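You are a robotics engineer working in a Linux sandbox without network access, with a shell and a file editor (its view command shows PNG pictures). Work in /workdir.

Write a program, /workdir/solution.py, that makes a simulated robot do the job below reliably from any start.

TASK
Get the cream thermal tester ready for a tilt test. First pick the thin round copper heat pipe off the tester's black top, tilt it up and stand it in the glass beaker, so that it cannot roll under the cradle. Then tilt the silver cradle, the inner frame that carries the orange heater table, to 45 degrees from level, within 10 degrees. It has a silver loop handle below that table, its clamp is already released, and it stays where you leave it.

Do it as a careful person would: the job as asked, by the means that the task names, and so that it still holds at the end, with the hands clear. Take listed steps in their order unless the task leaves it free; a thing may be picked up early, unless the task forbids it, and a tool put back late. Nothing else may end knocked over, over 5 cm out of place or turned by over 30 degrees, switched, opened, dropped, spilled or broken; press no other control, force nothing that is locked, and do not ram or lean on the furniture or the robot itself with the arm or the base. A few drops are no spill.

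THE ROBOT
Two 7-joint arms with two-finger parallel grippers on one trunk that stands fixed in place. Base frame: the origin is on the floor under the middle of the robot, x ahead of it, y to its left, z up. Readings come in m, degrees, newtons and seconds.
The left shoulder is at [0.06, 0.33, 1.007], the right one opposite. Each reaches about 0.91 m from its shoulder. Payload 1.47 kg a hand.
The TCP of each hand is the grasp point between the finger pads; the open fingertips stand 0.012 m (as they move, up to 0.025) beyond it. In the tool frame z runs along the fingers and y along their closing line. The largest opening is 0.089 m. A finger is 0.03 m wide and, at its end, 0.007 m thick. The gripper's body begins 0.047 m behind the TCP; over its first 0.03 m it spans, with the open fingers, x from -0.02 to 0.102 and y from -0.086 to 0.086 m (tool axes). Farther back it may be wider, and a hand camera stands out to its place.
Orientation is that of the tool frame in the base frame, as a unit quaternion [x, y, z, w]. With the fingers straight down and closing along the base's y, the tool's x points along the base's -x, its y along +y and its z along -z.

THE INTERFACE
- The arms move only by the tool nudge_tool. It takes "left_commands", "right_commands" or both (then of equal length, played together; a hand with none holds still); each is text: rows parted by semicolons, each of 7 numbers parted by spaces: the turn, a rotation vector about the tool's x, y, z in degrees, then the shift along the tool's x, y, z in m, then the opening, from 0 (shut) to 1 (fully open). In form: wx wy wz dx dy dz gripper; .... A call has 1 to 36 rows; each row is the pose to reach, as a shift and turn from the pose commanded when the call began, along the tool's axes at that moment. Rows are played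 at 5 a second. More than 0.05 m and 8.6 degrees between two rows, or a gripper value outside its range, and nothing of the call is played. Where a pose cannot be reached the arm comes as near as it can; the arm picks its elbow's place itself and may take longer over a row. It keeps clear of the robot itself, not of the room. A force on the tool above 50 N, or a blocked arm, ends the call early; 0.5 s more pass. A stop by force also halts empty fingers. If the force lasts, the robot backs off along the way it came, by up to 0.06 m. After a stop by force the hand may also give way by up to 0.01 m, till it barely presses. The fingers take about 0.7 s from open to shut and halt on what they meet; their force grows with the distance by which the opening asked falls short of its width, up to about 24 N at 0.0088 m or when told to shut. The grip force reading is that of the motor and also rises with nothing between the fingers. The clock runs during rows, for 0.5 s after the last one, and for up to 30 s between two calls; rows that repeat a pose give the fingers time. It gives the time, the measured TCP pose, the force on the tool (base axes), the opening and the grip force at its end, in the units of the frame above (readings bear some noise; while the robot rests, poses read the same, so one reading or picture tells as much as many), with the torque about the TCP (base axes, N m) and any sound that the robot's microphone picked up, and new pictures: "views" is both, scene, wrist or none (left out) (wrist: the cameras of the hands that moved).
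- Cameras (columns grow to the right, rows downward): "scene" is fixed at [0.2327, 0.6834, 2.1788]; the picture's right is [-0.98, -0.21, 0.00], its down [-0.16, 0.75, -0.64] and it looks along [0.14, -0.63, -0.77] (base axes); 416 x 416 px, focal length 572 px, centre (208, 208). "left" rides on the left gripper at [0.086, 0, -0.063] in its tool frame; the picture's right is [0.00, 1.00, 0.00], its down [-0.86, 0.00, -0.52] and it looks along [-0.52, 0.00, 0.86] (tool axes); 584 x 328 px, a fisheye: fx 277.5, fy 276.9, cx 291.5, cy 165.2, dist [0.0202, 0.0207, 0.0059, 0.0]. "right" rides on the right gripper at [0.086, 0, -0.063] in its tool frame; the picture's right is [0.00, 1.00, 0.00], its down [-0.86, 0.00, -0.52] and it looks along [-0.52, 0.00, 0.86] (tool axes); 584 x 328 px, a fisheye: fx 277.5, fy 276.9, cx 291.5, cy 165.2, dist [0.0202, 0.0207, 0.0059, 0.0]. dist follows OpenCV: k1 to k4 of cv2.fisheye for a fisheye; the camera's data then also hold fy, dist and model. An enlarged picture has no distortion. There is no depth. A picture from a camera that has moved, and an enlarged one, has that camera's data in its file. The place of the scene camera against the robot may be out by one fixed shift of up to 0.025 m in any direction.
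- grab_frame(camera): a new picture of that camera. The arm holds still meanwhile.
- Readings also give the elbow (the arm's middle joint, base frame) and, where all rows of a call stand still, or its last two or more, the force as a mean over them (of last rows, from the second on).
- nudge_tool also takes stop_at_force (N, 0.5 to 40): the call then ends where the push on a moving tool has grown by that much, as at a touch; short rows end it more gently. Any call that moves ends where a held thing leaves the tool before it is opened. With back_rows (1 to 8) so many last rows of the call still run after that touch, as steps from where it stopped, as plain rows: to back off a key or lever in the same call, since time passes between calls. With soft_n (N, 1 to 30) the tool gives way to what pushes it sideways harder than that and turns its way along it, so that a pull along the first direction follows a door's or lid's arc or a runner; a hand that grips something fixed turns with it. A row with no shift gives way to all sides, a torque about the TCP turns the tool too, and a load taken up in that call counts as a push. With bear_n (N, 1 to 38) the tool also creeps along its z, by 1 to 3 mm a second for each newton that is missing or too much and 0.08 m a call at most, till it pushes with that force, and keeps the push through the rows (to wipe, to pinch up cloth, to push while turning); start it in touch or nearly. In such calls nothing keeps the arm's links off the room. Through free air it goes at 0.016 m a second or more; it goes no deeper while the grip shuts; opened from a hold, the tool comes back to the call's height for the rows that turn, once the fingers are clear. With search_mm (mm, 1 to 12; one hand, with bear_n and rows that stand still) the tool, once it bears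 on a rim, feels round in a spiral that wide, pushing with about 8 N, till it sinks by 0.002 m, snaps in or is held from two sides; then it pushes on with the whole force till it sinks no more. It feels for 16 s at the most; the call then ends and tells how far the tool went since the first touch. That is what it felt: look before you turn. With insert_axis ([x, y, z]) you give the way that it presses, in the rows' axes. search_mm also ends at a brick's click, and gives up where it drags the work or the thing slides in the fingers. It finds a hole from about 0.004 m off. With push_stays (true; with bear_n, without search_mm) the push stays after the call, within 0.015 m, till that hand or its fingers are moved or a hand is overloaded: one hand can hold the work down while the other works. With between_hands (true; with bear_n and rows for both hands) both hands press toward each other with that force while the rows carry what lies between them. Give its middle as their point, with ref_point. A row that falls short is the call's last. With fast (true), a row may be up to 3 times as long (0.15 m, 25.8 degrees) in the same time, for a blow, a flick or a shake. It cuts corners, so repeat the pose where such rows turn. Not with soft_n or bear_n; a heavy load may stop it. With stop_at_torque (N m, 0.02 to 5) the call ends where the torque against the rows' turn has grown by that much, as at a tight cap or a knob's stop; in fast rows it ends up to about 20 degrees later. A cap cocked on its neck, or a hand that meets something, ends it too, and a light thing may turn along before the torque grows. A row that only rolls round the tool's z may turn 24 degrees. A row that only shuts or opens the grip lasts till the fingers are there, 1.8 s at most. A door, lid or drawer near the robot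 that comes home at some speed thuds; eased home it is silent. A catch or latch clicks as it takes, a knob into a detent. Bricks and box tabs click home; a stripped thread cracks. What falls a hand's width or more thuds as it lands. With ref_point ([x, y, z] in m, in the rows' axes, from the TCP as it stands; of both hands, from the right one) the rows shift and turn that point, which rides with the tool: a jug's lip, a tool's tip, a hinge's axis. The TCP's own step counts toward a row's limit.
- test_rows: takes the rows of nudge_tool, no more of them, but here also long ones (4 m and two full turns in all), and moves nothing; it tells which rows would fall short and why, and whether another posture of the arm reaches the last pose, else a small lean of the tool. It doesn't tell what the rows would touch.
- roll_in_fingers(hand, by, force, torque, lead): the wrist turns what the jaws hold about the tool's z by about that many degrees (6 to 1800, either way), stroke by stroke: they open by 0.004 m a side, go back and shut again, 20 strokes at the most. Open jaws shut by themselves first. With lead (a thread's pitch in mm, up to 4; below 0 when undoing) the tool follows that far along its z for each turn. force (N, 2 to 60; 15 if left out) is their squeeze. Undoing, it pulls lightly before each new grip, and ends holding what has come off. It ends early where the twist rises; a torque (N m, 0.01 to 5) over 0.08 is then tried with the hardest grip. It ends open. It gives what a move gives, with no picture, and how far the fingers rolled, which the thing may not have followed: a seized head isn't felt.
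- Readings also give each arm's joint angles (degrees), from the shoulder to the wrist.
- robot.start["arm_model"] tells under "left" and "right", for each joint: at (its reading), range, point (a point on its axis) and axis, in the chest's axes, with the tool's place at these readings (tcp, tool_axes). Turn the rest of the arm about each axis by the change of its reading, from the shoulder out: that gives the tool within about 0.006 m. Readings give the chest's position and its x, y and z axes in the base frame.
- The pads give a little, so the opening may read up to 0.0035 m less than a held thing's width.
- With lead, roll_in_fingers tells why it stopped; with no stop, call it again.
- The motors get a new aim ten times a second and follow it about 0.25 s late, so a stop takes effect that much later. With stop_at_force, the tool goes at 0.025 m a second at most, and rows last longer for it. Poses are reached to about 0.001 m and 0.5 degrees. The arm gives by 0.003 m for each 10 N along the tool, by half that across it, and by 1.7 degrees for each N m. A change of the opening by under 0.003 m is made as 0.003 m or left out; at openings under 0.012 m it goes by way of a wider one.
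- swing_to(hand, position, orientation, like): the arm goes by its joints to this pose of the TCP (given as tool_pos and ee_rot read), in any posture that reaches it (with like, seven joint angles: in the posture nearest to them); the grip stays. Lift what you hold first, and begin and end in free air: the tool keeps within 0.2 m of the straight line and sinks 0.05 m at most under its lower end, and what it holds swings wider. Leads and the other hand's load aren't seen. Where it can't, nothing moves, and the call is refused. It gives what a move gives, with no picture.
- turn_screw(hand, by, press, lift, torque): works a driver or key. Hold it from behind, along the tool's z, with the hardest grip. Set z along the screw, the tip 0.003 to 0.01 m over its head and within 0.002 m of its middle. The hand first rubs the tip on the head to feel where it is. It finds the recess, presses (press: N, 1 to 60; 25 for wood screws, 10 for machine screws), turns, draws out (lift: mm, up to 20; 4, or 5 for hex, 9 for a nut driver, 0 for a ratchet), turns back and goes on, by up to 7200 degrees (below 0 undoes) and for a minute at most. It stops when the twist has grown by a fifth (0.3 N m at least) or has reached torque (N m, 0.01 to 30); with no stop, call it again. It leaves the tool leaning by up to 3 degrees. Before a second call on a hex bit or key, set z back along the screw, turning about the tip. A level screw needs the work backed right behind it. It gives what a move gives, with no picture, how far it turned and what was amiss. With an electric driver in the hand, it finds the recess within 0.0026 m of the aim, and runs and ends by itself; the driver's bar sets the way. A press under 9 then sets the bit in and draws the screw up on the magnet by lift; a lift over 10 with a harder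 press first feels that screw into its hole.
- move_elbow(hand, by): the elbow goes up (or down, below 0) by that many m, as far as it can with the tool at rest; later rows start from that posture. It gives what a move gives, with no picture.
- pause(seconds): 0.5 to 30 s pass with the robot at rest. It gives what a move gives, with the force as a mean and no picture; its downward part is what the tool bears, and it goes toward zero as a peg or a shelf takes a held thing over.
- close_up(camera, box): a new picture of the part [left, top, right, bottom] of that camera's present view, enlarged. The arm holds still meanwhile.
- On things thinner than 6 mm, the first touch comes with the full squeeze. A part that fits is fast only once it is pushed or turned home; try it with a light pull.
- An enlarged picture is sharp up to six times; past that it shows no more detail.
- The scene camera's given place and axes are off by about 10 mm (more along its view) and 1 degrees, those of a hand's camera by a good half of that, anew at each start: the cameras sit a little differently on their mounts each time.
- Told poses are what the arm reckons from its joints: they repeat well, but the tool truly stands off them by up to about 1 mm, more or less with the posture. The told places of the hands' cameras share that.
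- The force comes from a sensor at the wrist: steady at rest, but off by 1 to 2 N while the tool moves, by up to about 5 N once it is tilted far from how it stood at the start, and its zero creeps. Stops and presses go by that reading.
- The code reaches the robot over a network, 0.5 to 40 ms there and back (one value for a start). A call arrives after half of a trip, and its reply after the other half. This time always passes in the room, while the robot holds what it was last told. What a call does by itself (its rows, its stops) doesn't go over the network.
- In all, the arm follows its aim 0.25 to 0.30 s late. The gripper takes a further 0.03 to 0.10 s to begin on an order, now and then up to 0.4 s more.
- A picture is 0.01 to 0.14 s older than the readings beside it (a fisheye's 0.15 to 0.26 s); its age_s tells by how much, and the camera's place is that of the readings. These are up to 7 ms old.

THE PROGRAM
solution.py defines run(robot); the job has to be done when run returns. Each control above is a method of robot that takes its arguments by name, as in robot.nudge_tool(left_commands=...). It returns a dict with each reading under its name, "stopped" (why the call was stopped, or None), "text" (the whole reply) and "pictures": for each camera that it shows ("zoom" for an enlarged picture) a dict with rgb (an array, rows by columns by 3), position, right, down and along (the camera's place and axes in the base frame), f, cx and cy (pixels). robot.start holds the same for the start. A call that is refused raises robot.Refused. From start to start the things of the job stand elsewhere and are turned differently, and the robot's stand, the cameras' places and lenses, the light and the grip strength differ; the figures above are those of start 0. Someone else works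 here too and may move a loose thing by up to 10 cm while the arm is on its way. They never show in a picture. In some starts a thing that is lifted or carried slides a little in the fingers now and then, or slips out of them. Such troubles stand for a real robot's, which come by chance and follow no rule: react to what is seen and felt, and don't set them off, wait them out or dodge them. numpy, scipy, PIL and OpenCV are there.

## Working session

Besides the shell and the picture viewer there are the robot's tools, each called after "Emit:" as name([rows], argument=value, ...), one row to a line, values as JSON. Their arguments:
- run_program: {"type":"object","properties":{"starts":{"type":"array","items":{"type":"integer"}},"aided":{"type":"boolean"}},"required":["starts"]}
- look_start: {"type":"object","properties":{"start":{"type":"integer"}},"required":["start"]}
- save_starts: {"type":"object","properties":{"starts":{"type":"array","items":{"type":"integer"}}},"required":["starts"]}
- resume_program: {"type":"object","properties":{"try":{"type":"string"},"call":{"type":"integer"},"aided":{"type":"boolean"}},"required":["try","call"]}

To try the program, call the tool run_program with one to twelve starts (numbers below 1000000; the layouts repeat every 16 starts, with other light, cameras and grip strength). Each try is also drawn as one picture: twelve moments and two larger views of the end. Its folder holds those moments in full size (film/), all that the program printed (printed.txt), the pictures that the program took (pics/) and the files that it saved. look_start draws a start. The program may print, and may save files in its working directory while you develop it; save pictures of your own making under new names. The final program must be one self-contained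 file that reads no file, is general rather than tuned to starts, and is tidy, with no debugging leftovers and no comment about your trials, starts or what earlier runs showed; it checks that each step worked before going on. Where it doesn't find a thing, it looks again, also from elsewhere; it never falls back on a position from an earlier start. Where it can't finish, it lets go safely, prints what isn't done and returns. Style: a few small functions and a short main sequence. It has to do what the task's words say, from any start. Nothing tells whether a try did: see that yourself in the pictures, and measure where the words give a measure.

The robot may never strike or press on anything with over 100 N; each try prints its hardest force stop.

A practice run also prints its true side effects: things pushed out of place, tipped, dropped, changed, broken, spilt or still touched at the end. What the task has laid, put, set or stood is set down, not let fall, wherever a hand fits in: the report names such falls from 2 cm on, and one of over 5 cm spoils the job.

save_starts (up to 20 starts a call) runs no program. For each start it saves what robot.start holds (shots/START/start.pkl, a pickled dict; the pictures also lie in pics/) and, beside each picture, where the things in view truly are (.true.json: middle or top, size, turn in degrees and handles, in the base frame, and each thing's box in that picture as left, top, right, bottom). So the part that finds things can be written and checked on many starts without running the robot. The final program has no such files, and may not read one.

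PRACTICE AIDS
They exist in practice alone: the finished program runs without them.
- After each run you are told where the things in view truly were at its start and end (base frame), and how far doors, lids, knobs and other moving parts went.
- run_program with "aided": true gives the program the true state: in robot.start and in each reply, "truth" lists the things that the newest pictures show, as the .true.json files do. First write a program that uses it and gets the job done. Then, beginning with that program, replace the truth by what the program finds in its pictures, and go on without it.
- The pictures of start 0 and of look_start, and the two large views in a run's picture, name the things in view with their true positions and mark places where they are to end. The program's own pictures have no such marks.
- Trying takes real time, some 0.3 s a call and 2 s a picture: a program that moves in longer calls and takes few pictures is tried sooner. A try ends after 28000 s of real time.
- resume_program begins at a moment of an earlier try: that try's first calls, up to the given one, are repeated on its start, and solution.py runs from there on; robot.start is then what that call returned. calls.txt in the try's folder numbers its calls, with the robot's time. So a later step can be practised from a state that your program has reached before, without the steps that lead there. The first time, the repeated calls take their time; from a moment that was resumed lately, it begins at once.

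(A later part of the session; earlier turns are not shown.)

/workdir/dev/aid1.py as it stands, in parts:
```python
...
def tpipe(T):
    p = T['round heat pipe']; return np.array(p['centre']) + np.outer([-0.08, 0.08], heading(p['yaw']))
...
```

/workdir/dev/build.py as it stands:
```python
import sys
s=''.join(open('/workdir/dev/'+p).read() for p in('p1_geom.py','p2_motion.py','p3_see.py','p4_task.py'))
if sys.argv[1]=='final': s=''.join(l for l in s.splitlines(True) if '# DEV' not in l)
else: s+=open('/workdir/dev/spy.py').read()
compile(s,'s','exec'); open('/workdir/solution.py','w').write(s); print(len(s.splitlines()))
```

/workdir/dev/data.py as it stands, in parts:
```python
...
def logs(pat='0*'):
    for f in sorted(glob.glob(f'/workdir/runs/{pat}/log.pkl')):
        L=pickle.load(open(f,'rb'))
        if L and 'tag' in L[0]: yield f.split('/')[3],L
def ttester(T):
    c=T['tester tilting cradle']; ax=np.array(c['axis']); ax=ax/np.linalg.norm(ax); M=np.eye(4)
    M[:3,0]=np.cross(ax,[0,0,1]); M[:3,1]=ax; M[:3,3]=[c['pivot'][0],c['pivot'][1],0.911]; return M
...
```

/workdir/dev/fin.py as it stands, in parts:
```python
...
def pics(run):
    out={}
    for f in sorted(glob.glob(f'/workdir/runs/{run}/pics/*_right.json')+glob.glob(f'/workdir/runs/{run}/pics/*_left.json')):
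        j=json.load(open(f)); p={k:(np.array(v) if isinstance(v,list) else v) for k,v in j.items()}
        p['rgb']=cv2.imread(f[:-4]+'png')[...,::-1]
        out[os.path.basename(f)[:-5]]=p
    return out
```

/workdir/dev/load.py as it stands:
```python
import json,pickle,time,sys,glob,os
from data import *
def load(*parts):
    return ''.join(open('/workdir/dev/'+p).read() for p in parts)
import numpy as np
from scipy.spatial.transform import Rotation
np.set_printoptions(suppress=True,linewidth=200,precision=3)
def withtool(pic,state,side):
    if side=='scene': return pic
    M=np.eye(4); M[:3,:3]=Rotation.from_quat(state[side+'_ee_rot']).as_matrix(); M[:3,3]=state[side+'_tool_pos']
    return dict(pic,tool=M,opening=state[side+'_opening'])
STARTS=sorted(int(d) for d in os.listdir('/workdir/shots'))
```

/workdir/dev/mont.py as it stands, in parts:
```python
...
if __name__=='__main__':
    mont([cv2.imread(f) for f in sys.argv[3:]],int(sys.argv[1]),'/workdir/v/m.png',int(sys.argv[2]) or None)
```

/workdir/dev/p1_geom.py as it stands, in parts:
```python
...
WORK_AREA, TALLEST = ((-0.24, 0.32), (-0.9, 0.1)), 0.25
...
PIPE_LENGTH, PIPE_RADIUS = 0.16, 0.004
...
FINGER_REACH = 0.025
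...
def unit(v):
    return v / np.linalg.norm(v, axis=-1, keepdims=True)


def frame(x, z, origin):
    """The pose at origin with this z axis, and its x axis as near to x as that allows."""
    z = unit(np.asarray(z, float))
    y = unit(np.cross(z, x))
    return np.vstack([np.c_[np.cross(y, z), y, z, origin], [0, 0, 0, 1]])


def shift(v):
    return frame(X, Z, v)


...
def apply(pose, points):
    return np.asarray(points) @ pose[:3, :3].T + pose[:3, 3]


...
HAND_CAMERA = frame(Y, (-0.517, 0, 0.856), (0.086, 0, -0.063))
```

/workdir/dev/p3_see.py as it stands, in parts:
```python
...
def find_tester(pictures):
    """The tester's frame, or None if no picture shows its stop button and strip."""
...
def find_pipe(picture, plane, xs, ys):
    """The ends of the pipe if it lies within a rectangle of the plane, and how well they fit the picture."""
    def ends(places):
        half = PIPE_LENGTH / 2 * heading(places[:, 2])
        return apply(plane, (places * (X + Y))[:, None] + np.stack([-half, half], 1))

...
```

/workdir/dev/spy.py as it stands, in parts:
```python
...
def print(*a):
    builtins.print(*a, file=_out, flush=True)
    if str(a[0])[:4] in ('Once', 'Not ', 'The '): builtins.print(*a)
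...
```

```bash
cd /workdir/dev; cat p3_see.py; python3 build.py final; wc -l ../solution.py
```

```text
# ---------------------------------------------------------------- seeing

def project(picture, points):
    """The column and row at which a picture shows each point."""
    x, y, z = ((points - picture["position"]) @ picture[axis] for axis in ("right", "down", "along"))
    if picture.get("model") == "fisheye":
        r = np.hypot(x, y) + 1e-9
        angle = np.arctan2(r, z)
        scale = angle * np.polyval([*picture["dist"][::-1], 1], angle ** 2) / r
    else:
        scale = 1 / np.maximum(z, 1e-6)
    return picture["cx"] + picture["f"] * x * scale, picture["cy"] + picture.get("fy", picture["f"]) * y * scale


def behind_fingers(picture, points):
    """Which points the fingers hide from the camera on their hand."""
    eye, half = HAND_CAMERA[:3, 3], picture["opening"] / 2
    x, y, z = np.moveaxis(apply(np.linalg.inv(picture["tool"]), points) - eye, -1, 0)
    tips = FINGER_REACH + 0.003 - 150 * half ** 3 - eye[2]
    near, far = ((eye[0] + side) / np.maximum(-x, 1e-6) for side in (-0.015, 0.015))
    far = np.minimum(far, tips / np.maximum(z, 1e-6))
    inner, outer = half - 0.004, half + 0.016 + 0.5 * (tips - near * z)
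    return (near < np.minimum(far, 1)) & (far * abs(y) > inner) & (near * abs(y) < outer)


def colours(picture, points):
    """The logarithms of red, green and blue at the points; NaN where the picture does not show them."""
    column, row = (np.reshape(v, (-1, points.shape[-2])).astype(np.float32) for v in project(picture, points))
    image = np.log(picture["rgb"].astype(np.float32) + 40)
    values = cv2.remap(image, column, row, cv2.INTER_LINEAR, borderValue=(np.nan,) * 3).reshape(points.shape)
    if "tool" in picture:
        values[behind_fingers(picture, points)] = np.nan
    return np.moveaxis(values, -1, 0)


def grid(pose, xs, ys, step):
    """Points over a rectangle in the x-y plane of the pose."""
    x, y = np.meshgrid(np.arange(*xs, step), np.arange(*ys, step), indexing="ij")
    return apply(pose, np.stack([x, y, 0 * x], -1))


def peaks(score, count, size):
    """Indices of the highest local maxima."""
    spots = np.argwhere(score == ndimage.maximum_filter(score, size))
    return [tuple(k) for k in spots[np.argsort(-score[tuple(spots.T)])[:count]]]


def climb(score, guess, steps):
    """The three numbers near the guess at which the score, a function of rows of them, is highest."""
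    for scale in (1, 1, 0.5, 0.25):
        tries = guess + scale * np.array(steps) * list(product((0, -1, 1, -2, 2), repeat=3))
        guess = tries[score(tries).argmax()]
    return guess


def tester_pose(x, y, yaw):
    """The tester's frame for its stop button at x, y."""
    return frame(heading(yaw), Z, (x, y, TOP_HEIGHT)) @ shift(-STOP_BUTTON * (X + Y))


def tester_fit(picture, places):
    """How well a picture shows the red stop button and the cream strip's edge for each place: two values up to 1."""
    def at(points):
        return colours(picture, np.array([apply(pose, points) for pose in poses]))

    poses = [tester_pose(*place) for place in places]
    ring = heading(np.arange(0, 360, 15))
    cap, around = (at(STOP_BUTTON + radius * ring) for radius in (0.016, 0.026))
    red = np.clip(cap[0] - cap[1], 0, 1) - np.clip(around[0] - around[1], 0, 1)
    edge = np.linspace((STRIP_EDGE, -0.9, 0), (STRIP_EDGE, 0.2, 0), 110)
    step = sum(np.clip(at(edge - d * X)[1] - at(edge + d * X)[1], -0.7, 0.7) for d in (0.002, 0.005, 0.01)) / 2.1
    return np.nan_to_num(red).mean(1), np.nan_to_num(step).sum(1) / np.maximum(np.isfinite(step).sum(1), 60)


def find_tester(pictures):
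    """The tester's frame, or None if no picture shows its stop button and strip."""
    points = grid(shift((TOP_HEIGHT + STOP_BUTTON[2]) * Z), (0.1, 1.1), (-1.0, 0.8), 0.003)
    best, guess = 0.25, None
    for picture in pictures:
        r, g, _ = np.nan_to_num(colours(picture, points))
        red = np.clip(r - g, 0, 1)
        for spot in peaks(ndimage.gaussian_filter(red, 3) - ndimage.gaussian_filter(red, 8), 6, 15):
            places = [(*points[spot][:2], yaw) for yaw in range(-90, 91)]
            fit = np.minimum(*tester_fit(picture, places))
            if fit.max() > best:
                best, guess = fit.max(), places[fit.argmax()]
    if guess is None:
        return None
    place = climb(lambda p: sum(sum(tester_fit(picture, p)) for picture in pictures), guess, (0.004, 0.004, 0.6))
    return tester_pose(*place)


def pipe_fit(picture, ends, nearness=0):
    """How well a picture shows a copper line between each pair of ends: up to 0.7; 0 if hidden or end-on."""
    points = np.linspace(ends[:, 0], ends[:, 1], 48, axis=1)
    rays = points - picture["position"]
    across = unit(np.cross((ends[:, 1] - ends[:, 0])[:, None], rays))
    left, *middle, right = (-np.diff(colours(picture, points + d * across), axis=0)
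                            for d in (-0.01, -0.0025, 0, 0.0025, 0.01))
    tint = (np.mean(middle, 0) + np.max(middle, 0)) / 2
    red, yellow = (tint - [left, right]).swapaxes(0, 1)
    copper = np.minimum(np.min([red, 2 * red - yellow + 0.05, 3 * yellow - red + 0.1], 0), tint[0]) - 0.025
    sides = np.tanh(np.maximum(copper, 0) / 0.07)
    evidence = np.nan_to_num(0.65 * np.fmin(*sides) + 0.35 * np.fmax(*sides) - 0.3)
    spread = np.linalg.norm(unit(rays[:, 0]) - unit(rays[:, -1]), axis=-1)
    return (evidence / np.linalg.norm(rays, axis=-1) ** nearness).mean(1) * np.minimum(spread / 0.15, 1)


def find_pipe(picture, plane, xs, ys):
    """The ends of the pipe if it lies within a rectangle of the plane, and how well they fit the picture."""
    def ends(places):
        half = PIPE_LENGTH / 2 * heading(places[:, 2])
        return apply(plane, (places * (X + Y))[:, None] + np.stack([-half, half], 1))

    spots = grid(np.eye(4), xs, ys, 0.002)
    red = np.subtract(*colours(picture, apply(plane, spots))[:2])
    red = np.nan_to_num(red, nan=1)
    thin = ndimage.gaussian_filter(red - ndimage.grey_opening(red, 9), 1)
    places = np.array([(*spots[k][:2], a) for k in peaks(thin, 200, 5) for a in range(0, 180, 3)])
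    guess = places[pipe_fit(picture, ends(places)).argmax()]
    place = climb(lambda p: pipe_fit(picture, ends(p)), guess, (0.003, 0.003, 1.5))
    slid = ends(place + np.outer(np.arange(-0.06, 0.06, 0.002), heading(place[2])))
    best = slid[pipe_fit(picture, slid, nearness=2).argmax()]
    return best, pipe_fit(picture, best[None])[0]


def ring_fit(picture, points, radius):
    """For each point of a level grid, how well the picture's edges follow a circle around it: up to 1."""
    step = np.linalg.norm(points[0, 1] - points[0, 0])
    grey = colours(picture, points).mean(0)
    along, across = np.nan_to_num(np.gradient(ndimage.gaussian_filter(grey, 0.7)))
    edges = (along + 1j * across) ** 2
    edges /= np.abs(edges) + 0.02 ** 2
    offsets = np.arange(-int(radius / step) - 4, int(radius / step) + 5) * step
    spokes = offsets[:, None] + 1j * offsets
    ring = np.exp(-((np.abs(spokes) - radius) / 0.0025) ** 2)
    return fftconvolve(edges, ring * np.exp(-2j * np.angle(spokes)) / ring.sum(), "same").real


def beaker_fit(pictures, rims, slack):
    """For each point of a level grid, how well the pictures show the beaker's rim and floor, within slack cells."""
    fits = []
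    for picture in pictures:
        rim = ring_fit(picture, rims, BEAKER_RADIUS - 0.002)
        floor = ring_fit(picture, rims - (BEAKER_HEIGHT - 0.004) * Z, BEAKER_RADIUS - 0.0045)
        fits.append(ndimage.maximum_filter((2 * rim + ndimage.maximum_filter(floor, 5)) / 3, slack))
    return ndimage.gaussian_filter(np.mean(fits, 0), slack / 4.5)


def find_clutter(pictures, tester):
    """Columns (x, y, radius, top) around the pale, tall things that stand on the black top."""
    ground = grid(tester, (STRIP_EDGE, 0.3), (-0.9, -0.2), 0.005)
    strip = grid(tester, (STRIP_EDGE - 0.06, STRIP_EDGE - 0.02), (-0.9, 0.2), 0.02)
    votes = []
    for picture in pictures:
        dark, light = (np.nanmedian(colours(picture, points).max(0)) for points in (ground, strip))
        points = ground[:, :, None] + np.outer(np.linspace(0, 0.1, 11), Z)
        points[:, :, 0] += 0.058 * unit((picture["position"] - ground) * (X + Y))
        values = colours(picture, points)
        solid = values.max(0) + 0.4 * np.ptp(values, axis=0)
        votes.append(np.nan_to_num(np.clip(5 * (solid - dark) / (light - dark) - 2, -1, 1)))
    votes = np.sum(votes, 0) / np.maximum(np.count_nonzero(votes, 0), 2)
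    standing = ndimage.gaussian_filter(0.7 * votes[..., 1:].mean(2) - 0.3 * votes[..., 0], 2.5, mode="constant")
    columns = [(*ground[k][:2], 0.045, TOP_HEIGHT + TALLEST) for k in peaks(standing, 4, 15) if standing[k] > 0.55]
    return np.reshape(columns, (-1, 4))


886
886 ../solution.py
```

```bash
cd /workdir/runs; ls; cat 020_start83/printed.txt | head -40; sed -n 1,200p 020_start83/calls.txt | cut -c1-260 | sed -n 40,90p; cat /workdir/dev/spy.py; cat /workdir/dev/fin.py
```

```text
002_start1
003_start0
004_start15
005_start0
006_start3
007_start3
008_start0
009_start17
009_start18
009_start19
009_start20
009_start21
009_start22
009_start23
009_start24
011_start32
011_start33
011_start34
011_start35
011_start36
011_start37
011_start38
011_start39
011_start40
011_start41
011_start42
011_start43
012_start39
013_start22
013_start33
013_start34
013_start36
013_start37
013_start38
013_start40
013_start41
014_start32
015_start32
016_start48
016_start49
016_start50
016_start63
017_start51
017_start52
017_start53
017_start54
017_start55
017_start56
017_start57
017_start58
017_start59
017_start60
017_start61
017_start62
018_start37
018_start38
018_start41
018_start51
018_start53
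018_start58
018_start59
018_start60
018_start69
018_start75
019_start64
019_start65
019_start66
019_start67
019_start68
019_start70
019_start71
019_start72
019_start73
019_start74
019_start76
019_start77
020_start78
020_start79
020_start80
020_start81
020_start82
020_start83
020_start84
020_start85
020_start86
020_start87
020_start88
020_start89
021_start81
021_start83
022_start83
023_start83
Not done: tilting the cradle (the right arm finds no clear way).
40 76.0 s nudge_tool
41 78.0 s swing_to
42 78.1 s grab_frame
43 80.7 s swing_to
44 81.9 s swing_to
45 82.0 s grab_frame
46 86.2 s swing_to
47 88.8 s swing_to
48 90.3 s swing_to
49 93.4 s swing_to
50 95.7 s swing_to
51 97.9 s swing_to
52 100.2 s swing_to
53 102.6 s swing_to
54 105.1 s swing_to
55 107.5 s swing_to
56 109.8 s swing_to
57 111.0 s nudge_tool
58 113.4 s nudge_tool


import pickle, builtins, sys
np.set_printoptions(suppress=True, linewidth=200, precision=4)
_out = open('trace.txt', 'w')
def print(*a):
    builtins.print(*a, file=_out, flush=True)
    if str(a[0])[:4] in ('Once', 'Not ', 'The '): builtins.print(*a)
def _tags():
    f, t = sys._getframe(2), []
    while f: t.append(f.f_code.co_name); f = f.f_back
    return [n for n in t if n in ('locate_tester', 'locate_beaker', 'survey', 'pipe_stands', 'correction', 'grip_pipe', 'slide_clear', 'lower_into_beaker', 'carry_to_beaker', 'let_go', 'tilt_cradle', 'park')] or ['run']
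class Spy:
    def __init__(s, robot):
        s.r = robot; s.start = robot.start; s.Refused = robot.Refused; s.T = {t['name']: t for t in robot.start.get('truth', [])}; s.last = robot.start; s.n = 0
        s.log = [dict(tag='start', cam=c, zoom=False, pic=p, truth=dict(s.T), state={a: b for a, b in robot.start.items() if a not in ('pictures', 'text', 'truth')}) for c, p in robot.start['pictures'].items()]
    def __getattr__(s, name):
        def f(**k):
            tag = _tags()[0]; s.n += 1
            try: r = getattr(s.r, name)(**k)
            except s.r.Refused as e:
                print('  REFUSED', s.n, tag, name, str(e)[:100]); raise
            if name == 'swing_to':
                h = k['hand']; d = np.abs(np.subtract(r[h + '_joint angles'], k['like'])).max()
                print('  swing', s.n, tag, h, np.round(k['position'], 3), np.round(k['like']), 'off %.1f' % d, 'dt %.1f' % (r['clock'] - s.last['clock']), *([np.round(r[h + '_tool_pos'], 3), np.round(r[h + '_joint angles']), r[h + '_ft_force']] if d > 8 or r['stopped'] else []))
            if 'clock' in r: s.last = r
            for t in r.get('truth', []):
                o = s.T.get(t['name'])
                if o and 'size' in t and np.linalg.norm(np.subtract(o['centre'], t['centre'])) > 0.004:
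                    print('  MOVED', s.n, tag, t['name'], o['centre'], '->', t['centre'], o['yaw'], t['yaw'], t['tilt'])
                s.T[t['name']] = t
            if r['stopped']: print('  stop', s.n, tag, name, r['stopped'][:100])
            for key in r:
                if 'sound' in key or 'heard' in key: print('  ', s.n, key, r[key])
            for c, p in r['pictures'].items():
                print('  pic', s.n, len(s.log), tag, s.last['clock'])
                s.log.append(dict(tag=tag, cam=k.get('camera', c), zoom=c == 'zoom', pic=p, truth=dict(s.T), state={a: b for a, b in s.last.items() if a not in ('pictures', 'text', 'truth')}))
            return r
        return f

_run = run
def run(robot):
    S = Spy(robot)
    try: _run(S)
    finally: pickle.dump(S.log, open('log.pkl', 'wb'))
from load import *
import cv2
exec(load('p1_geom.py','p2_motion.py','p3_see.py'))
def pics(run):
    out={}
    for f in sorted(glob.glob(f'/workdir/runs/{run}/pics/*_right.json')+glob.glob(f'/workdir/runs/{run}/pics/*_left.json')):
        j=json.load(open(f)); p={k:(np.array(v) if isinstance(v,list) else v) for k,v in j.items()}
        p['rgb']=cv2.imread(f[:-4]+'png')[...,::-1]
        out[os.path.basename(f)[:-5]]=p
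    return out
```

View /workdir/runs/020_start81/film.png

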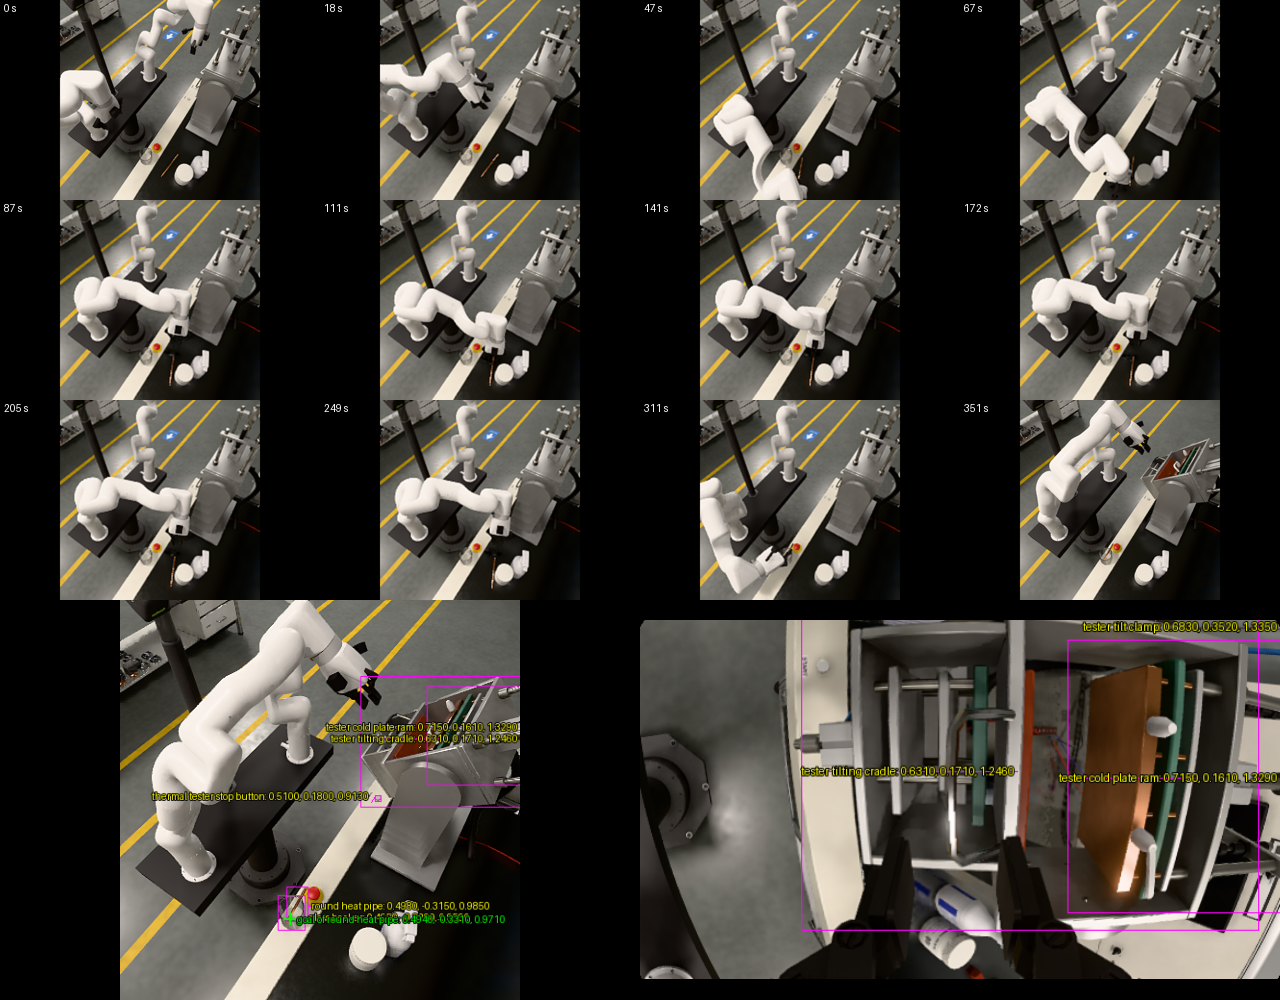

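```bash
cd /workdir/runs; cat 020_start81/printed.txt; ls 020_start81/pics | grep png | tr '\n' ' '; cat 020_start81/pics/$(ls 020_start81/pics | grep right.json | tail -1); awk '{printf "%s:%s:%s ", $1,$2,$4}' 020_start81/calls.txt
```

```text
Once more, as the pipe is not in sight
Once more, as the pipe lies elsewhere now
Once more, as the pipe lies elsewhere now
Once more, as the fingers missed the pipe
Once more, as the fingers missed the pipe
Once more, as the fingers missed the pipe
Once more, as the fingers missed the pipe
Once more, as the pipe lies elsewhere now
Once more, as the fingers missed the pipe
Once more, as the fingers missed the pipe
The pipe stands in the beaker and the cradle is tilted by 45 degrees.
000_left.png 000_right.png 000_scene.png 010_right.png 012_right.png 015_right.png 017_right.png 021_right.png 024_right.png 036_right.png 039_right.png 042_right.png 045_right.png 053_right.png 056_right.png 059_right.png 063_right.png 066_right.png 069_right.png 073_right.png 076_right.png 084_right.png 088_right.png 091_right.png 099_right.png 103_right.png 105_right.png 113_right.png 117_right.png 119_right.png 127_right.png 131_right.png 133_right.png 136_right.png 140_right.png 142_right.png 150_right.png 153_right.png 156_right.png 163_right.png 167_right.png 169_right.png 179_right.png 183_right.png 185_right.png 194_right.png 203_right.png 206_right.png {"position": [0.4119, -0.1921, 1.2145], "right": [0.8658, 0.5005, 0.0035], "down": [0.3633, -0.6334, 0.6833], "along": [0.3441, -0.5903, -0.7301], "f": 277.5, "cx": 291.5, "cy": 165.2, "fy": 276.9, "dist": [0.0202, 0.0207, 0.0059, 0.0], "model": "fisheye", "age_s": 0.179}1:2.8:nudge_tool 2:4.3:nudge_tool 3:6.7:swing_to 4:8.1:swing_to 5:10.6:swing_to 6:12.1:swing_to 7:13.5:swing_to 8:13.5:grab_frame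 9:15.9:swing_to 10:15.9:grab_frame 11:17.8:swing_to 12:17.8:grab_frame 13:22.2:swing_to 14:22.2:grab_frame 15:28.6:swing_to 16:30.0:swing_to 17:30.0:grab_frame 18:35.9:nudge_tool 19:35.9:grab_frame 20:37.2:nudge_tool 21:40.5:nudge_tool 22:41.2:nudge_tool 23:42.5:nudge_tool 24:46.8:nudge_tool 25:48.7:nudge_tool 26:50.3:nudge_tool 27:52.4:nudge_tool 28:52.4:grab_frame 29:54.7:swing_to 30:55.8:swing_to 31:55.8:grab_frame 32:61.5:nudge_tool 33:61.5:grab_frame 34:63.3:nudge_tool 35:65.0:nudge_tool 36:65.0:grab_frame 37:66.8:nudge_tool 38:71.1:swing_to 39:72.7:swing_to 40:74.0:swing_to 41:75.2:swing_to 42:75.2:grab_frame 43:81.3:nudge_tool 44:81.3:grab_frame 45:83.0:nudge_tool 46:85.0:nudge_tool 47:85.0:grab_frame 48:86.7:nudge_tool 49:90.5:swing_to 50:90.5:grab_frame 51:96.2:nudge_tool 52:96.2:grab_frame 53:98.0:nudge_tool 54:99.7:nudge_tool 55:99.7:grab_frame 56:101.6:nudge_tool 57:105.4:swing_to 58:105.4:grab_frame 59:111.2:nudge_tool 60:111.2:grab_frame 61:112.8:nudge_tool 62:116.5:nudge_tool 63:117.2:nudge_tool 64:119.0:nudge_tool 65:120.7:nudge_tool 66:122.7:nudge_tool 67:122.7:grab_frame 68:124.5:nudge_tool 69:128.0:swing_to 70:128.0:grab_frame 71:133.7:nudge_tool 72:133.7:grab_frame 73:135.5:nudge_tool 74:139.1:nudge_tool 75:139.9:nudge_tool 76:141.4:nudge_tool 77:143.0:nudge_tool 78:144.9:nudge_tool 79:144.9:grab_frame 80:146.8:nudge_tool 81:150.1:swing_to 82:150.1:grab_frame 83:155.7:nudge_tool 84:155.7:grab_frame 85:157.1:nudge_tool 86:160.8:nudge_tool 87:161.6:nudge_tool 88:163.1:nudge_tool 89:164.7:nudge_tool 90:166.6:nudge_tool 91:166.6:grab_frame 92:168.3:nudge_tool 93:172.2:swing_to 94:172.2:grab_frame 95:177.7:nudge_tool 96:177.7:grab_frame 97:179.3:nudge_tool 98:183.1:nudge_tool 99:183.8:nudge_tool 100:185.4:nudge_tool 101:187.2:nudge_tool 102:189.1:nudge_tool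 103:189.1:grab_frame 104:190.9:nudge_tool 105:194.3:swing_to 106:194.3:grab_frame 107:200.1:nudge_tool 108:200.1:grab_frame 109:201.8:nudge_tool 110:203.6:nudge_tool 111:203.6:grab_frame 112:205.3:nudge_tool 113:208.7:swing_to 114:208.7:grab_frame 115:214.4:nudge_tool 116:214.4:grab_frame 117:215.8:nudge_tool 118:219.3:nudge_tool 119:220.0:nudge_tool 120:221.8:nudge_tool 121:223.6:nudge_tool 122:225.5:nudge_tool 123:225.5:grab_frame 124:227.4:nudge_tool 125:230.8:swing_to 126:230.8:grab_frame 127:236.6:nudge_tool 128:236.6:grab_frame 129:237.9:nudge_tool 130:241.6:nudge_tool 131:242.3:nudge_tool 132:243.9:nudge_tool 133:245.5:nudge_tool 134:247.4:nudge_tool 135:247.4:grab_frame 136:249.2:nudge_tool 137:252.9:swing_to 138:252.9:grab_frame 139:258.6:nudge_tool 140:258.6:grab_frame 141:260.1:nudge_tool 142:263.9:nudge_tool 143:264.6:nudge_tool 144:266.4:nudge_tool 145:270.2:nudge_tool 146:272.1:nudge_tool 147:273.7:nudge_tool 148:275.6:nudge_tool 149:275.6:grab_frame 150:277.5:swing_to 151:278.8:swing_to 152:278.8:grab_frame 153:284.5:nudge_tool 154:284.5:grab_frame 155:285.9:nudge_tool 156:289.6:nudge_tool 157:290.4:nudge_tool 158:292.1:nudge_tool 159:294.9:nudge_tool 160:297.0:swing_to 161:298.2:swing_to 162:298.2:grab_frame 163:301.0:swing_to 164:302.1:swing_to 165:306.8:nudge_tool 166:309.8:nudge_tool 167:311.4:nudge_tool 168:313.1:nudge_tool 169:315.1:swing_to 170:315.1:grab_frame 171:317.7:swing_to 172:319.0:swing_to 173:319.0:grab_frame 174:323.6:swing_to 175:326.3:swing_to 176:328.0:swing_to 177:329.6:swing_to 178:331.1:swing_to 179:334.6:nudge_tool 180:336.1:nudge_tool 181:337.7:nudge_tool 182:339.4:nudge_tool 183:341.1:nudge_tool 184:342.8:nudge_tool 185:344.4:nudge_tool 186:346.1:nudge_tool 187:347.6:nudge_tool 188:349.4:nudge_tool 189:351.0:nudge_tool 
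```

```bash
cd /workdir/dev; cat > v81.py <<'E'
from fin import *
P=pics('020_start81')
names=['021','024','036','039','042','045','053','056','059','063','066','069','073','076','084','088','091','099','103','105','153','156','163','169']
ims=[]
for n in names:
    p=P[n+'_right']
    im=np.ascontiguousarray(p['rgb'][...,::-1]).copy()
    cv2.putText(im,n,(5,25),0,0.9,(0,255,255),2)
    ims.append(cv2.resize(im,None,fx=0.68,fy=0.68,interpolation=cv2.INTER_AREA))
    print(n,p['position'],p['along'])
rows=[np.hstack(ims[k:k+4]) for k in range(0,len(ims),4)]
cv2.imwrite('/workdir/v/m.png',np.vstack(rows))
E
python3 v81.py
```

```text
021 [ 0.6   -0.486  1.082] [ 0.113  0.771 -0.626]
024 [ 0.607 -0.456  0.984] [ 0.105  0.772 -0.627]
036 [ 0.68  -0.554  1.082] [-0.281  0.725 -0.628]
039 [ 0.657 -0.481  1.119] [-0.199  0.477 -0.856]
042 [ 0.656 -0.481  1.013] [-0.201  0.483 -0.852]
045 [ 0.655 -0.48   1.119] [-0.196  0.475 -0.858]
053 [ 0.578 -0.099  1.055] [ 0.295 -0.825 -0.483]
056 [ 0.582 -0.147  0.966] [ 0.324 -0.813 -0.484]
059 [ 0.56  -0.093  1.055] [ 0.325 -0.812 -0.484]
063 [ 0.556 -0.09   1.055] [ 0.332 -0.81  -0.484]
066 [ 0.576 -0.139  0.966] [ 0.327 -0.812 -0.482]
069 [ 0.553 -0.085  1.055] [ 0.338 -0.807 -0.484]
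073 [ 0.564 -0.111  1.081] [ 0.294 -0.721 -0.628]
076 [ 0.582 -0.153  0.983] [ 0.292 -0.722 -0.627]
084 [ 0.566 -0.117  1.08 ] [ 0.295 -0.714 -0.634]
088 [ 0.557 -0.093  1.055] [ 0.337 -0.808 -0.483]
091 [ 0.579 -0.144  0.965] [ 0.33  -0.811 -0.483]
099 [ 0.559 -0.089  1.053] [ 0.328 -0.815 -0.479]
103 [ 0.55  -0.091  1.055] [ 0.362 -0.798 -0.481]
105 [ 0.575 -0.144  0.966] [ 0.344 -0.801 -0.489]
153 [ 0.56  -0.089  1.055] [ 0.352 -0.801 -0.484]
156 [ 0.59  -0.143  0.965] [ 0.338 -0.808 -0.483]
163 [ 0.565 -0.088  1.054] [ 0.346 -0.803 -0.485]
169 [ 0.59  -0.148  0.965] [ 0.345 -0.805 -0.483]
```

View /workdir/v/m.png

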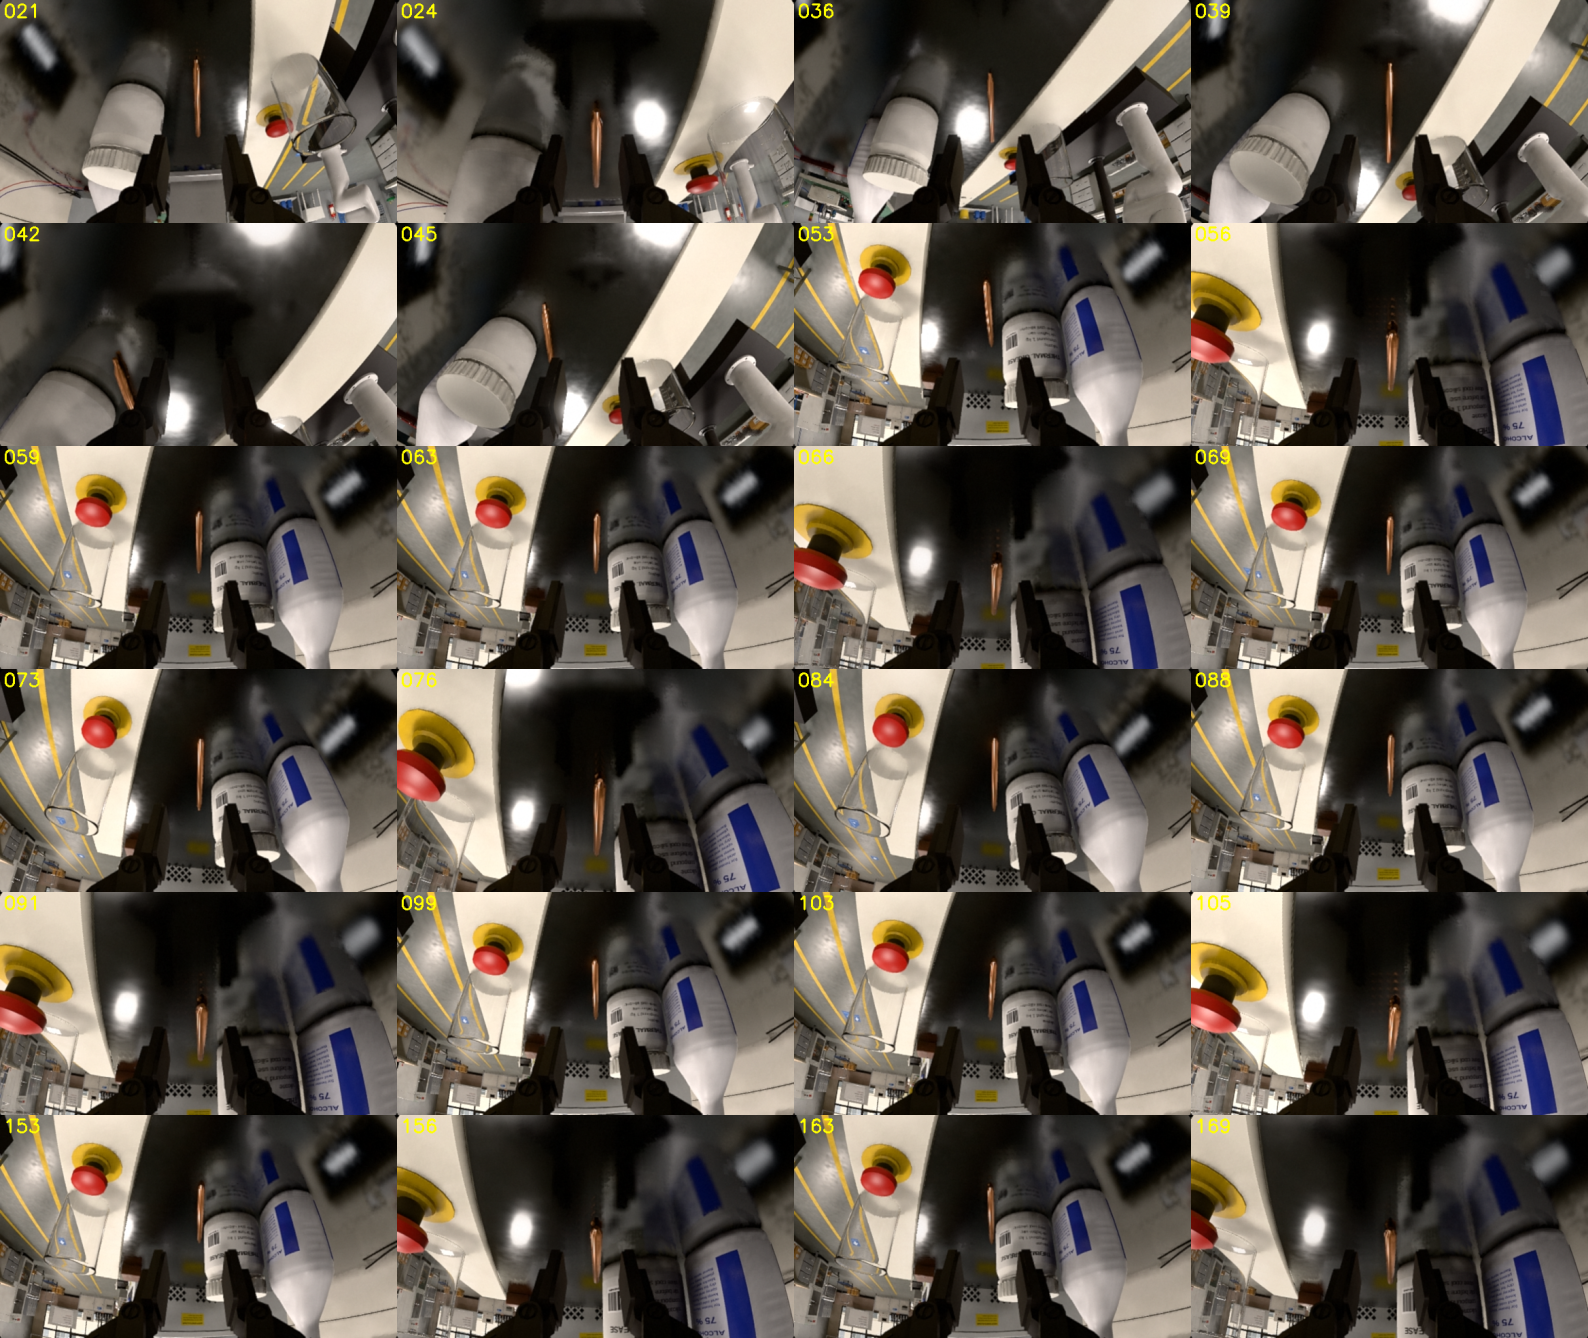

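```bash
cd /workdir/dev; cat > v81b.py <<'E'
from fin import *
P=pics('020_start81')
for p in P.values():
    cam=frame(p['right'],p['along'],p['position'])
    p['tool']=cam@np.linalg.inv(HAND_CAMERA); p['opening']=0.0355
T=find_tester([P[n+'_right'] for n in('010','012','015')]); print(T)
for n in ['010','012','015','021','024','036','039','042','045','053','056','059','063','066','069','073','076','084','088','091','099','103','105','113','117','119','127','131','133','136','140','142','150','153','156','163','167','169','179','183','185']:
    p=P[n+'_right']
    e,f=find_pipe(p,T@shift(PIPE_RADIUS*Z),*WORK_AREA)
    e=e[np.argsort(-e[:,1])]
    tips=apply(p['tool'],FINGER_REACH*Z)
    print(n,e[0,:2],e[1,:2],'%.2f'%f,'cam',p['position'],'tips',tips, 'lean %.0f'%np.degrees(np.arccos(-p['tool'][2,2])))
E
python3 v81b.py
```

```text
[[ 1.    -0.004  0.     0.673]
 [ 0.004  1.     0.     0.167]
 [ 0.     0.     1.     0.911]
 [ 0.     0.     0.     1.   ]]
010 [ 0.641 -0.206] [ 0.618 -0.364] 0.62 cam [ 0.518 -0.498  1.355] tips [ 0.505 -0.501  1.233] lean 38
012 [ 0.639 -0.204] [ 0.605 -0.36 ] 0.48 cam [ 0.496 -0.272  1.355] tips [ 0.483 -0.275  1.232] lean 38
015 [ 0.644 -0.188] [ 0.606 -0.343] 0.33 cam [ 0.514 -0.129  1.355] tips [ 0.501 -0.133  1.233] lean 38
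021 [ 0.641 -0.217] [ 0.618 -0.375] 0.69 cam [ 0.6   -0.486  1.082] tips [ 0.616 -0.376  1.029] lean 20
024 [ 0.639 -0.223] [ 0.614 -0.381] 0.67 cam [ 0.607 -0.456  0.984] tips [ 0.622 -0.346  0.93 ] lean 20
036 [ 0.573 -0.281] [ 0.635 -0.428] 0.67 cam [ 0.68  -0.554  1.082] tips [ 0.64  -0.451  1.029] lean 20
039 [ 0.575 -0.281] [ 0.635 -0.429] 0.68 cam [ 0.657 -0.481  1.119] tips [ 0.623 -0.401  1.031] lean 0
042 [ 0.674 -0.236] [ 0.681 -0.396] 0.13 cam [ 0.656 -0.481  1.013] tips [ 0.623 -0.401  0.925] lean 1
045 [ 0.624 -0.241] [ 0.682 -0.39 ] 0.35 cam [ 0.655 -0.48   1.119] tips [ 0.623 -0.401  1.031] lean 0
053 [ 0.615 -0.23 ] [ 0.674 -0.379] 0.69 cam [ 0.578 -0.099  1.055] tips [ 0.617 -0.211  1.022] lean 30
056 [ 0.602 -0.201] [ 0.662 -0.349] 0.60 cam [ 0.582 -0.147  0.966] tips [ 0.625 -0.257  0.932] lean 30
059 [ 0.612 -0.227] [ 0.672 -0.375] 0.69 cam [ 0.56  -0.093  1.055] tips [ 0.604 -0.203  1.022] lean 30
063 [ 0.611 -0.223] [ 0.671 -0.37 ] 0.68 cam [ 0.556 -0.09   1.055] tips [ 0.601 -0.199  1.022] lean 30
066 [ 0.601 -0.201] [ 0.661 -0.349] 0.60 cam [ 0.576 -0.139  0.966] tips [ 0.621 -0.249  0.932] lean 30
069 [ 0.611 -0.225] [ 0.672 -0.373] 0.70 cam [ 0.553 -0.085  1.055] tips [ 0.599 -0.195  1.021] lean 30
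073 [ 0.612 -0.228] [ 0.672 -0.377] 0.69 cam [ 0.564 -0.111  1.081] tips [ 0.606 -0.214  1.028] lean 20
076 [ 0.609 -0.208] [ 0.667 -0.357] 0.65 cam [ 0.582 -0.153  0.983] tips [ 0.624 -0.256  0.93 ] lean 20
084 [ 0.614 -0.23 ] [ 0.676 -0.378] 0.69 cam [ 0.566 -0.117  1.08 ] tips [ 0.608 -0.219  1.025] lean 19
088 [ 0.614 -0.227] [ 0.673 -0.375] 0.69 cam [ 0.557 -0.093  1.055] tips [ 0.602 -0.203  1.022] lean 30
091 [ 0.603 -0.209] [ 0.665 -0.356] 0.58 cam [ 0.579 -0.144  0.965] tips [ 0.624 -0.254  0.932] lean 30
099 [ 0.612 -0.226] [ 0.678 -0.372] 0.68 cam [ 0.559 -0.089  1.053] tips [ 0.603 -0.199  1.021] lean 30
103 [ 0.611 -0.226] [ 0.674 -0.374] 0.69 cam [ 0.55  -0.091  1.055] tips [ 0.599 -0.199  1.022] lean 30
105 [ 0.605 -0.202] [ 0.663 -0.351] 0.63 cam [ 0.575 -0.144  0.966] tips [ 0.622 -0.253  0.932] lean 30
113 [ 0.611 -0.224] [ 0.676 -0.37 ] 0.69 cam [ 0.553 -0.09   1.053] tips [ 0.599 -0.2    1.02 ] lean 30
117 [ 0.612 -0.228] [ 0.674 -0.375] 0.68 cam [ 0.56  -0.113  1.081] tips [ 0.606 -0.214  1.028] lean 20
119 [ 0.607 -0.208] [ 0.666 -0.357] 0.67 cam [ 0.58  -0.152  0.983] tips [ 0.623 -0.254  0.93 ] lean 20
127 [ 0.619 -0.227] [ 0.681 -0.374] 0.69 cam [ 0.563 -0.116  1.079] tips [ 0.607 -0.218  1.026] lean 20
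131 [ 0.619 -0.225] [ 0.681 -0.373] 0.69 cam [ 0.562 -0.09   1.056] tips [ 0.608 -0.2    1.022] lean 30
133 [ 0.612 -0.199] [ 0.667 -0.349] 0.58 cam [ 0.584 -0.142  0.965] tips [ 0.629 -0.252  0.932] lean 30
136 [ 0.619 -0.225] [ 0.68  -0.373] 0.69 cam [ 0.561 -0.088  1.056] tips [ 0.607 -0.198  1.022] lean 30
140 [ 0.619 -0.224] [ 0.684 -0.37 ] 0.67 cam [ 0.563 -0.088  1.056] tips [ 0.608 -0.197  1.022] lean 30
142 [ 0.618 -0.211] [ 0.672 -0.362] 0.58 cam [ 0.582 -0.142  0.966] tips [ 0.63  -0.251  0.932] lean 30
150 [ 0.62  -0.225] [ 0.684 -0.372] 0.68 cam [ 0.559 -0.089  1.052] tips [ 0.607 -0.198  1.019] lean 30
153 [ 0.624 -0.225] [ 0.686 -0.372] 0.69 cam [ 0.56  -0.089  1.055] tips [ 0.608 -0.197  1.021] lean 30
156 [ 0.62  -0.213] [ 0.677 -0.362] 0.51 cam [ 0.59  -0.143  0.965] tips [ 0.635 -0.252  0.932] lean 30
163 [ 0.621 -0.229] [ 0.687 -0.375] 0.68 cam [ 0.565 -0.088  1.054] tips [ 0.612 -0.197  1.02 ] lean 30
167 [ 0.625 -0.23 ] [ 0.688 -0.377] 0.69 cam [ 0.559 -0.093  1.056] tips [ 0.608 -0.201  1.022] lean 30
169 [ 0.627 -0.223] [ 0.681 -0.373] 0.47 cam [ 0.59  -0.148  0.965] tips [ 0.636 -0.257  0.931] lean 30
179 [ 0.575 -0.144] [ 0.637 -0.291] 0.69 cam [0.526 0.005 1.054] tips [ 0.567 -0.106  1.021] lean 30
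183 [ 0.581 -0.15 ] [ 0.643 -0.298] 0.62 cam [ 0.554 -0.092  1.118] tips [ 0.587 -0.171  1.03 ] lean 0
185 [ 0.577 -0.146] [ 0.64  -0.293] 0.66 cam [ 0.559 -0.099  1.014] tips [ 0.592 -0.178  0.926] lean 0
```

```bash
cd /workdir/dev; cat tp2.py; cat load.py; cat data.py
```

```text
from load import *
exec(load('p1_geom.py','p2_motion.py','p3_see.py'))
W=float(sys.argv[1])
def pipe_fit(picture, ends, nearness=0):
    points = np.linspace(ends[:, 0], ends[:, 1], 48, axis=1)
    rays = points - picture["position"]
    across = unit(np.cross((ends[:, 1] - ends[:, 0])[:, None], rays))
    left, *middle, right = (-np.diff(colours(picture, points + d * across), axis=0)
                            for d in (-0.01, -0.0025, 0, 0.0025, 0.01))
    tint = (np.mean(middle, 0) + np.max(middle, 0)) / 2
    red, yellow = (tint - np.array([left, right])).swapaxes(0, 1)
    copper = np.minimum.reduce([red, 0*red+tint[0], 2 * red - yellow + 0.05, 3 * yellow - red + 0.1]) - 0.025
    sides = np.tanh(np.maximum(copper, 0) / 0.07)
    evidence = np.nan_to_num((1-W) * np.fmin(*sides) + W * np.fmax(*sides) - 0.3)
    return (evidence / np.linalg.norm(rays, axis=-1) ** nearness).mean(1)
if W<0: exec(load('p3_see.py'))
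good=[];bad=[]
for name,L in logs('01[4-9]*'):
    for k,e in enumerate(L):
        T=e['truth']
        if e['tag'] in('survey','correction','grip_pipe','slide_clear','locate_beaker') and 'round heat pipe' in T and 'tester tilting cradle' in T:
            P=tpipe(T)
            if P[0,2]>0.93 or (name[-2:] in('59','60') and k>30): continue
            pic=withtool(e['pic'],e['state'],e['cam']); ends,fit=find_pipe(pic,ttester(T)@shift(0.004*Z),*WORK_AREA)
            err=min(np.linalg.norm(ends-P,axis=1).max(),np.linalg.norm(ends[::-1]-P,axis=1).max())
            lat=np.abs(np.cross(unit(P[1]-P[0]),ends-P[0])[:,2]).min()
            if err<0.03:
                if e['tag']!='locate_beaker': good.append((round(float(fit),2),name[-2:],k,e['tag'][:4]))
            else: bad.append((round(float(fit),2),name[-2:],k,e['tag'][:4],round(float(err),2),round(float(lat),2)))
print(W,len(good),sorted(good)[:16]); print(len(bad),sorted(bad)[::-1][:14])
import json,pickle,time,sys,glob,os
from data import *
def load(*parts):
    return ''.join(open('/workdir/dev/'+p).read() for p in parts)
import numpy as np
from scipy.spatial.transform import Rotation
np.set_printoptions(suppress=True,linewidth=200,precision=3)
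def withtool(pic,state,side):
    if side=='scene': return pic
    M=np.eye(4); M[:3,:3]=Rotation.from_quat(state[side+'_ee_rot']).as_matrix(); M[:3,3]=state[side+'_tool_pos']
    return dict(pic,tool=M,opening=state[side+'_opening'])
STARTS=sorted(int(d) for d in os.listdir('/workdir/shots'))
import glob,pickle,json,sys,re
import numpy as np
from mont import mont
def logs(pat='0*'):
    for f in sorted(glob.glob(f'/workdir/runs/{pat}/log.pkl')):
        L=pickle.load(open(f,'rb'))
        if L and 'tag' in L[0]: yield f.split('/')[3],L
def ttester(T):
    c=T['tester tilting cradle']; ax=np.array(c['axis']); ax=ax/np.linalg.norm(ax); M=np.eye(4)
    M[:3,0]=np.cross(ax,[0,0,1]); M[:3,1]=ax; M[:3,3]=[c['pivot'][0],c['pivot'][1],0.911]; return M
def tpipe(T):
    p=T['round heat pipe']; a=np.radians(p['yaw']); return np.array(p['centre'])+np.outer([-0.08,0.08],[np.cos(a),np.sin(a),0])
def tbeaker(T): return np.array(T['glass beaker']['centre'])+[0,0,0.0475]
def start(s):
    T={}
    for c in ['scene','left','right']:
        for t in json.load(open(f'/workdir/shots/{s}/pics/000_{c}.true.json'))['things']: T.setdefault(t['name'],t)
    return pickle.load(open(f'/workdir/shots/{s}/start.pkl','rb')),T
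```

```bash
cd /workdir/dev; export OMP_NUM_THREADS=1; cat > tp3.py <<'E'
from load import *
exec(load('p1_geom.py','p2_motion.py','p3_see.py'))
R=[]
for name,L in logs('01[4-9]*'):
    for k,e in enumerate(L):
        T=e['truth']
        if e['tag'] in('survey','correction','grip_pipe','slide_clear') and 'round heat pipe' in T and 'tester tilting cradle' in T:
            P=tpipe(T)
            if P[0,2]>0.93 or (name[-2:] in('59','60') and k>30): continue
            pic=withtool(e['pic'],e['state'],e['cam']); ends,fit=find_pipe(pic,ttester(T)@shift(0.004*Z),*WORK_AREA)
            err=min(np.linalg.norm(ends-P,axis=1).max(),np.linalg.norm(ends[::-1]-P,axis=1).max())
            if err>0.045 or fit<0.3: continue
            P=P[np.argsort(np.linalg.norm(P-pic['position'],axis=1))]
            u=unit(P[1]-P[0]); ray=P[0]-pic['position']; mid=P.mean(0)-pic['position']
            R.append((ray@u/-ray[2], mid@u/-mid[2], (ends.mean(0)-P.mean(0))@u, -ray[2], fit, e['tag']=='survey', int(name[:3])*1000+int(name.split('start')[1]),k))
np.save('tp3.npy',R)
E
time python3 tp3.py; python3 - <<'E'
import numpy as np
np.set_printoptions(suppress=True,linewidth=200,precision=3)
R=np.load('/workdir/dev/tp3.npy'); R=R[R[:,5]==0]
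for col in (0,1):
  for lo,hi in zip([-9,-.3,0,.2,.4,.6,.8,1,1.3,1.6,2],[-.3,0,.2,.4,.6,.8,1,1.3,1.6,2,9]):
    m=(R[:,col]>=lo)&(R[:,col]<hi)
    if m.any(): print(col,lo,hi,m.sum(),'%.1f +- %.1f  [%.1f %.1f]'%tuple(1000*np.array([R[m,2].mean(),R[m,2].std(),R[m,2].min(),R[m,2].max()])))
E
```

```text
0 -9 -0.3 20 -0.4 +- 7.1  [-10.9 14.8]
0 -0.3 0 12 0.9 +- 4.6  [-7.2 6.5]
0 0 0.2 5 3.7 +- 4.7  [-0.6 12.1]
0 0.2 0.4 51 0.9 +- 3.8  [-7.9 9.0]
0 0.4 0.6 46 1.2 +- 3.0  [-6.4 8.1]
0 0.6 0.8 26 -2.0 +- 4.8  [-10.5 6.6]
0 0.8 1 8 -2.5 +- 5.1  [-10.8 3.5]
0 1 1.3 7 -4.6 +- 7.8  [-16.9 7.7]
0 1.3 1.6 4 -8.1 +- 9.9  [-18.4 4.6]
0 1.6 2 1 -7.3 +- 0.0  [-7.3 -7.3]
1 0 0.2 19 -0.6 +- 4.5  [-6.7 6.5]
1 0.2 0.4 12 1.1 +- 8.6  [-10.9 14.8]
1 0.4 0.6 4 3.7 +- 4.8  [0.7 12.1]
1 0.6 0.8 48 0.6 +- 3.6  [-7.9 8.8]
1 0.8 1 15 3.3 +- 4.0  [-6.4 9.0]
1 1 1.3 16 -0.1 +- 5.2  [-10.5 6.6]
1 1.3 1.6 47 -0.8 +- 3.7  [-10.8 4.3]
1 1.6 2 9 0.2 +- 3.2  [-4.9 6.6]
1 2 9 10 -7.4 +- 8.6  [-18.4 7.7]
real	3m50.961s
user	3m21.675s
sys	0m27.522s
```

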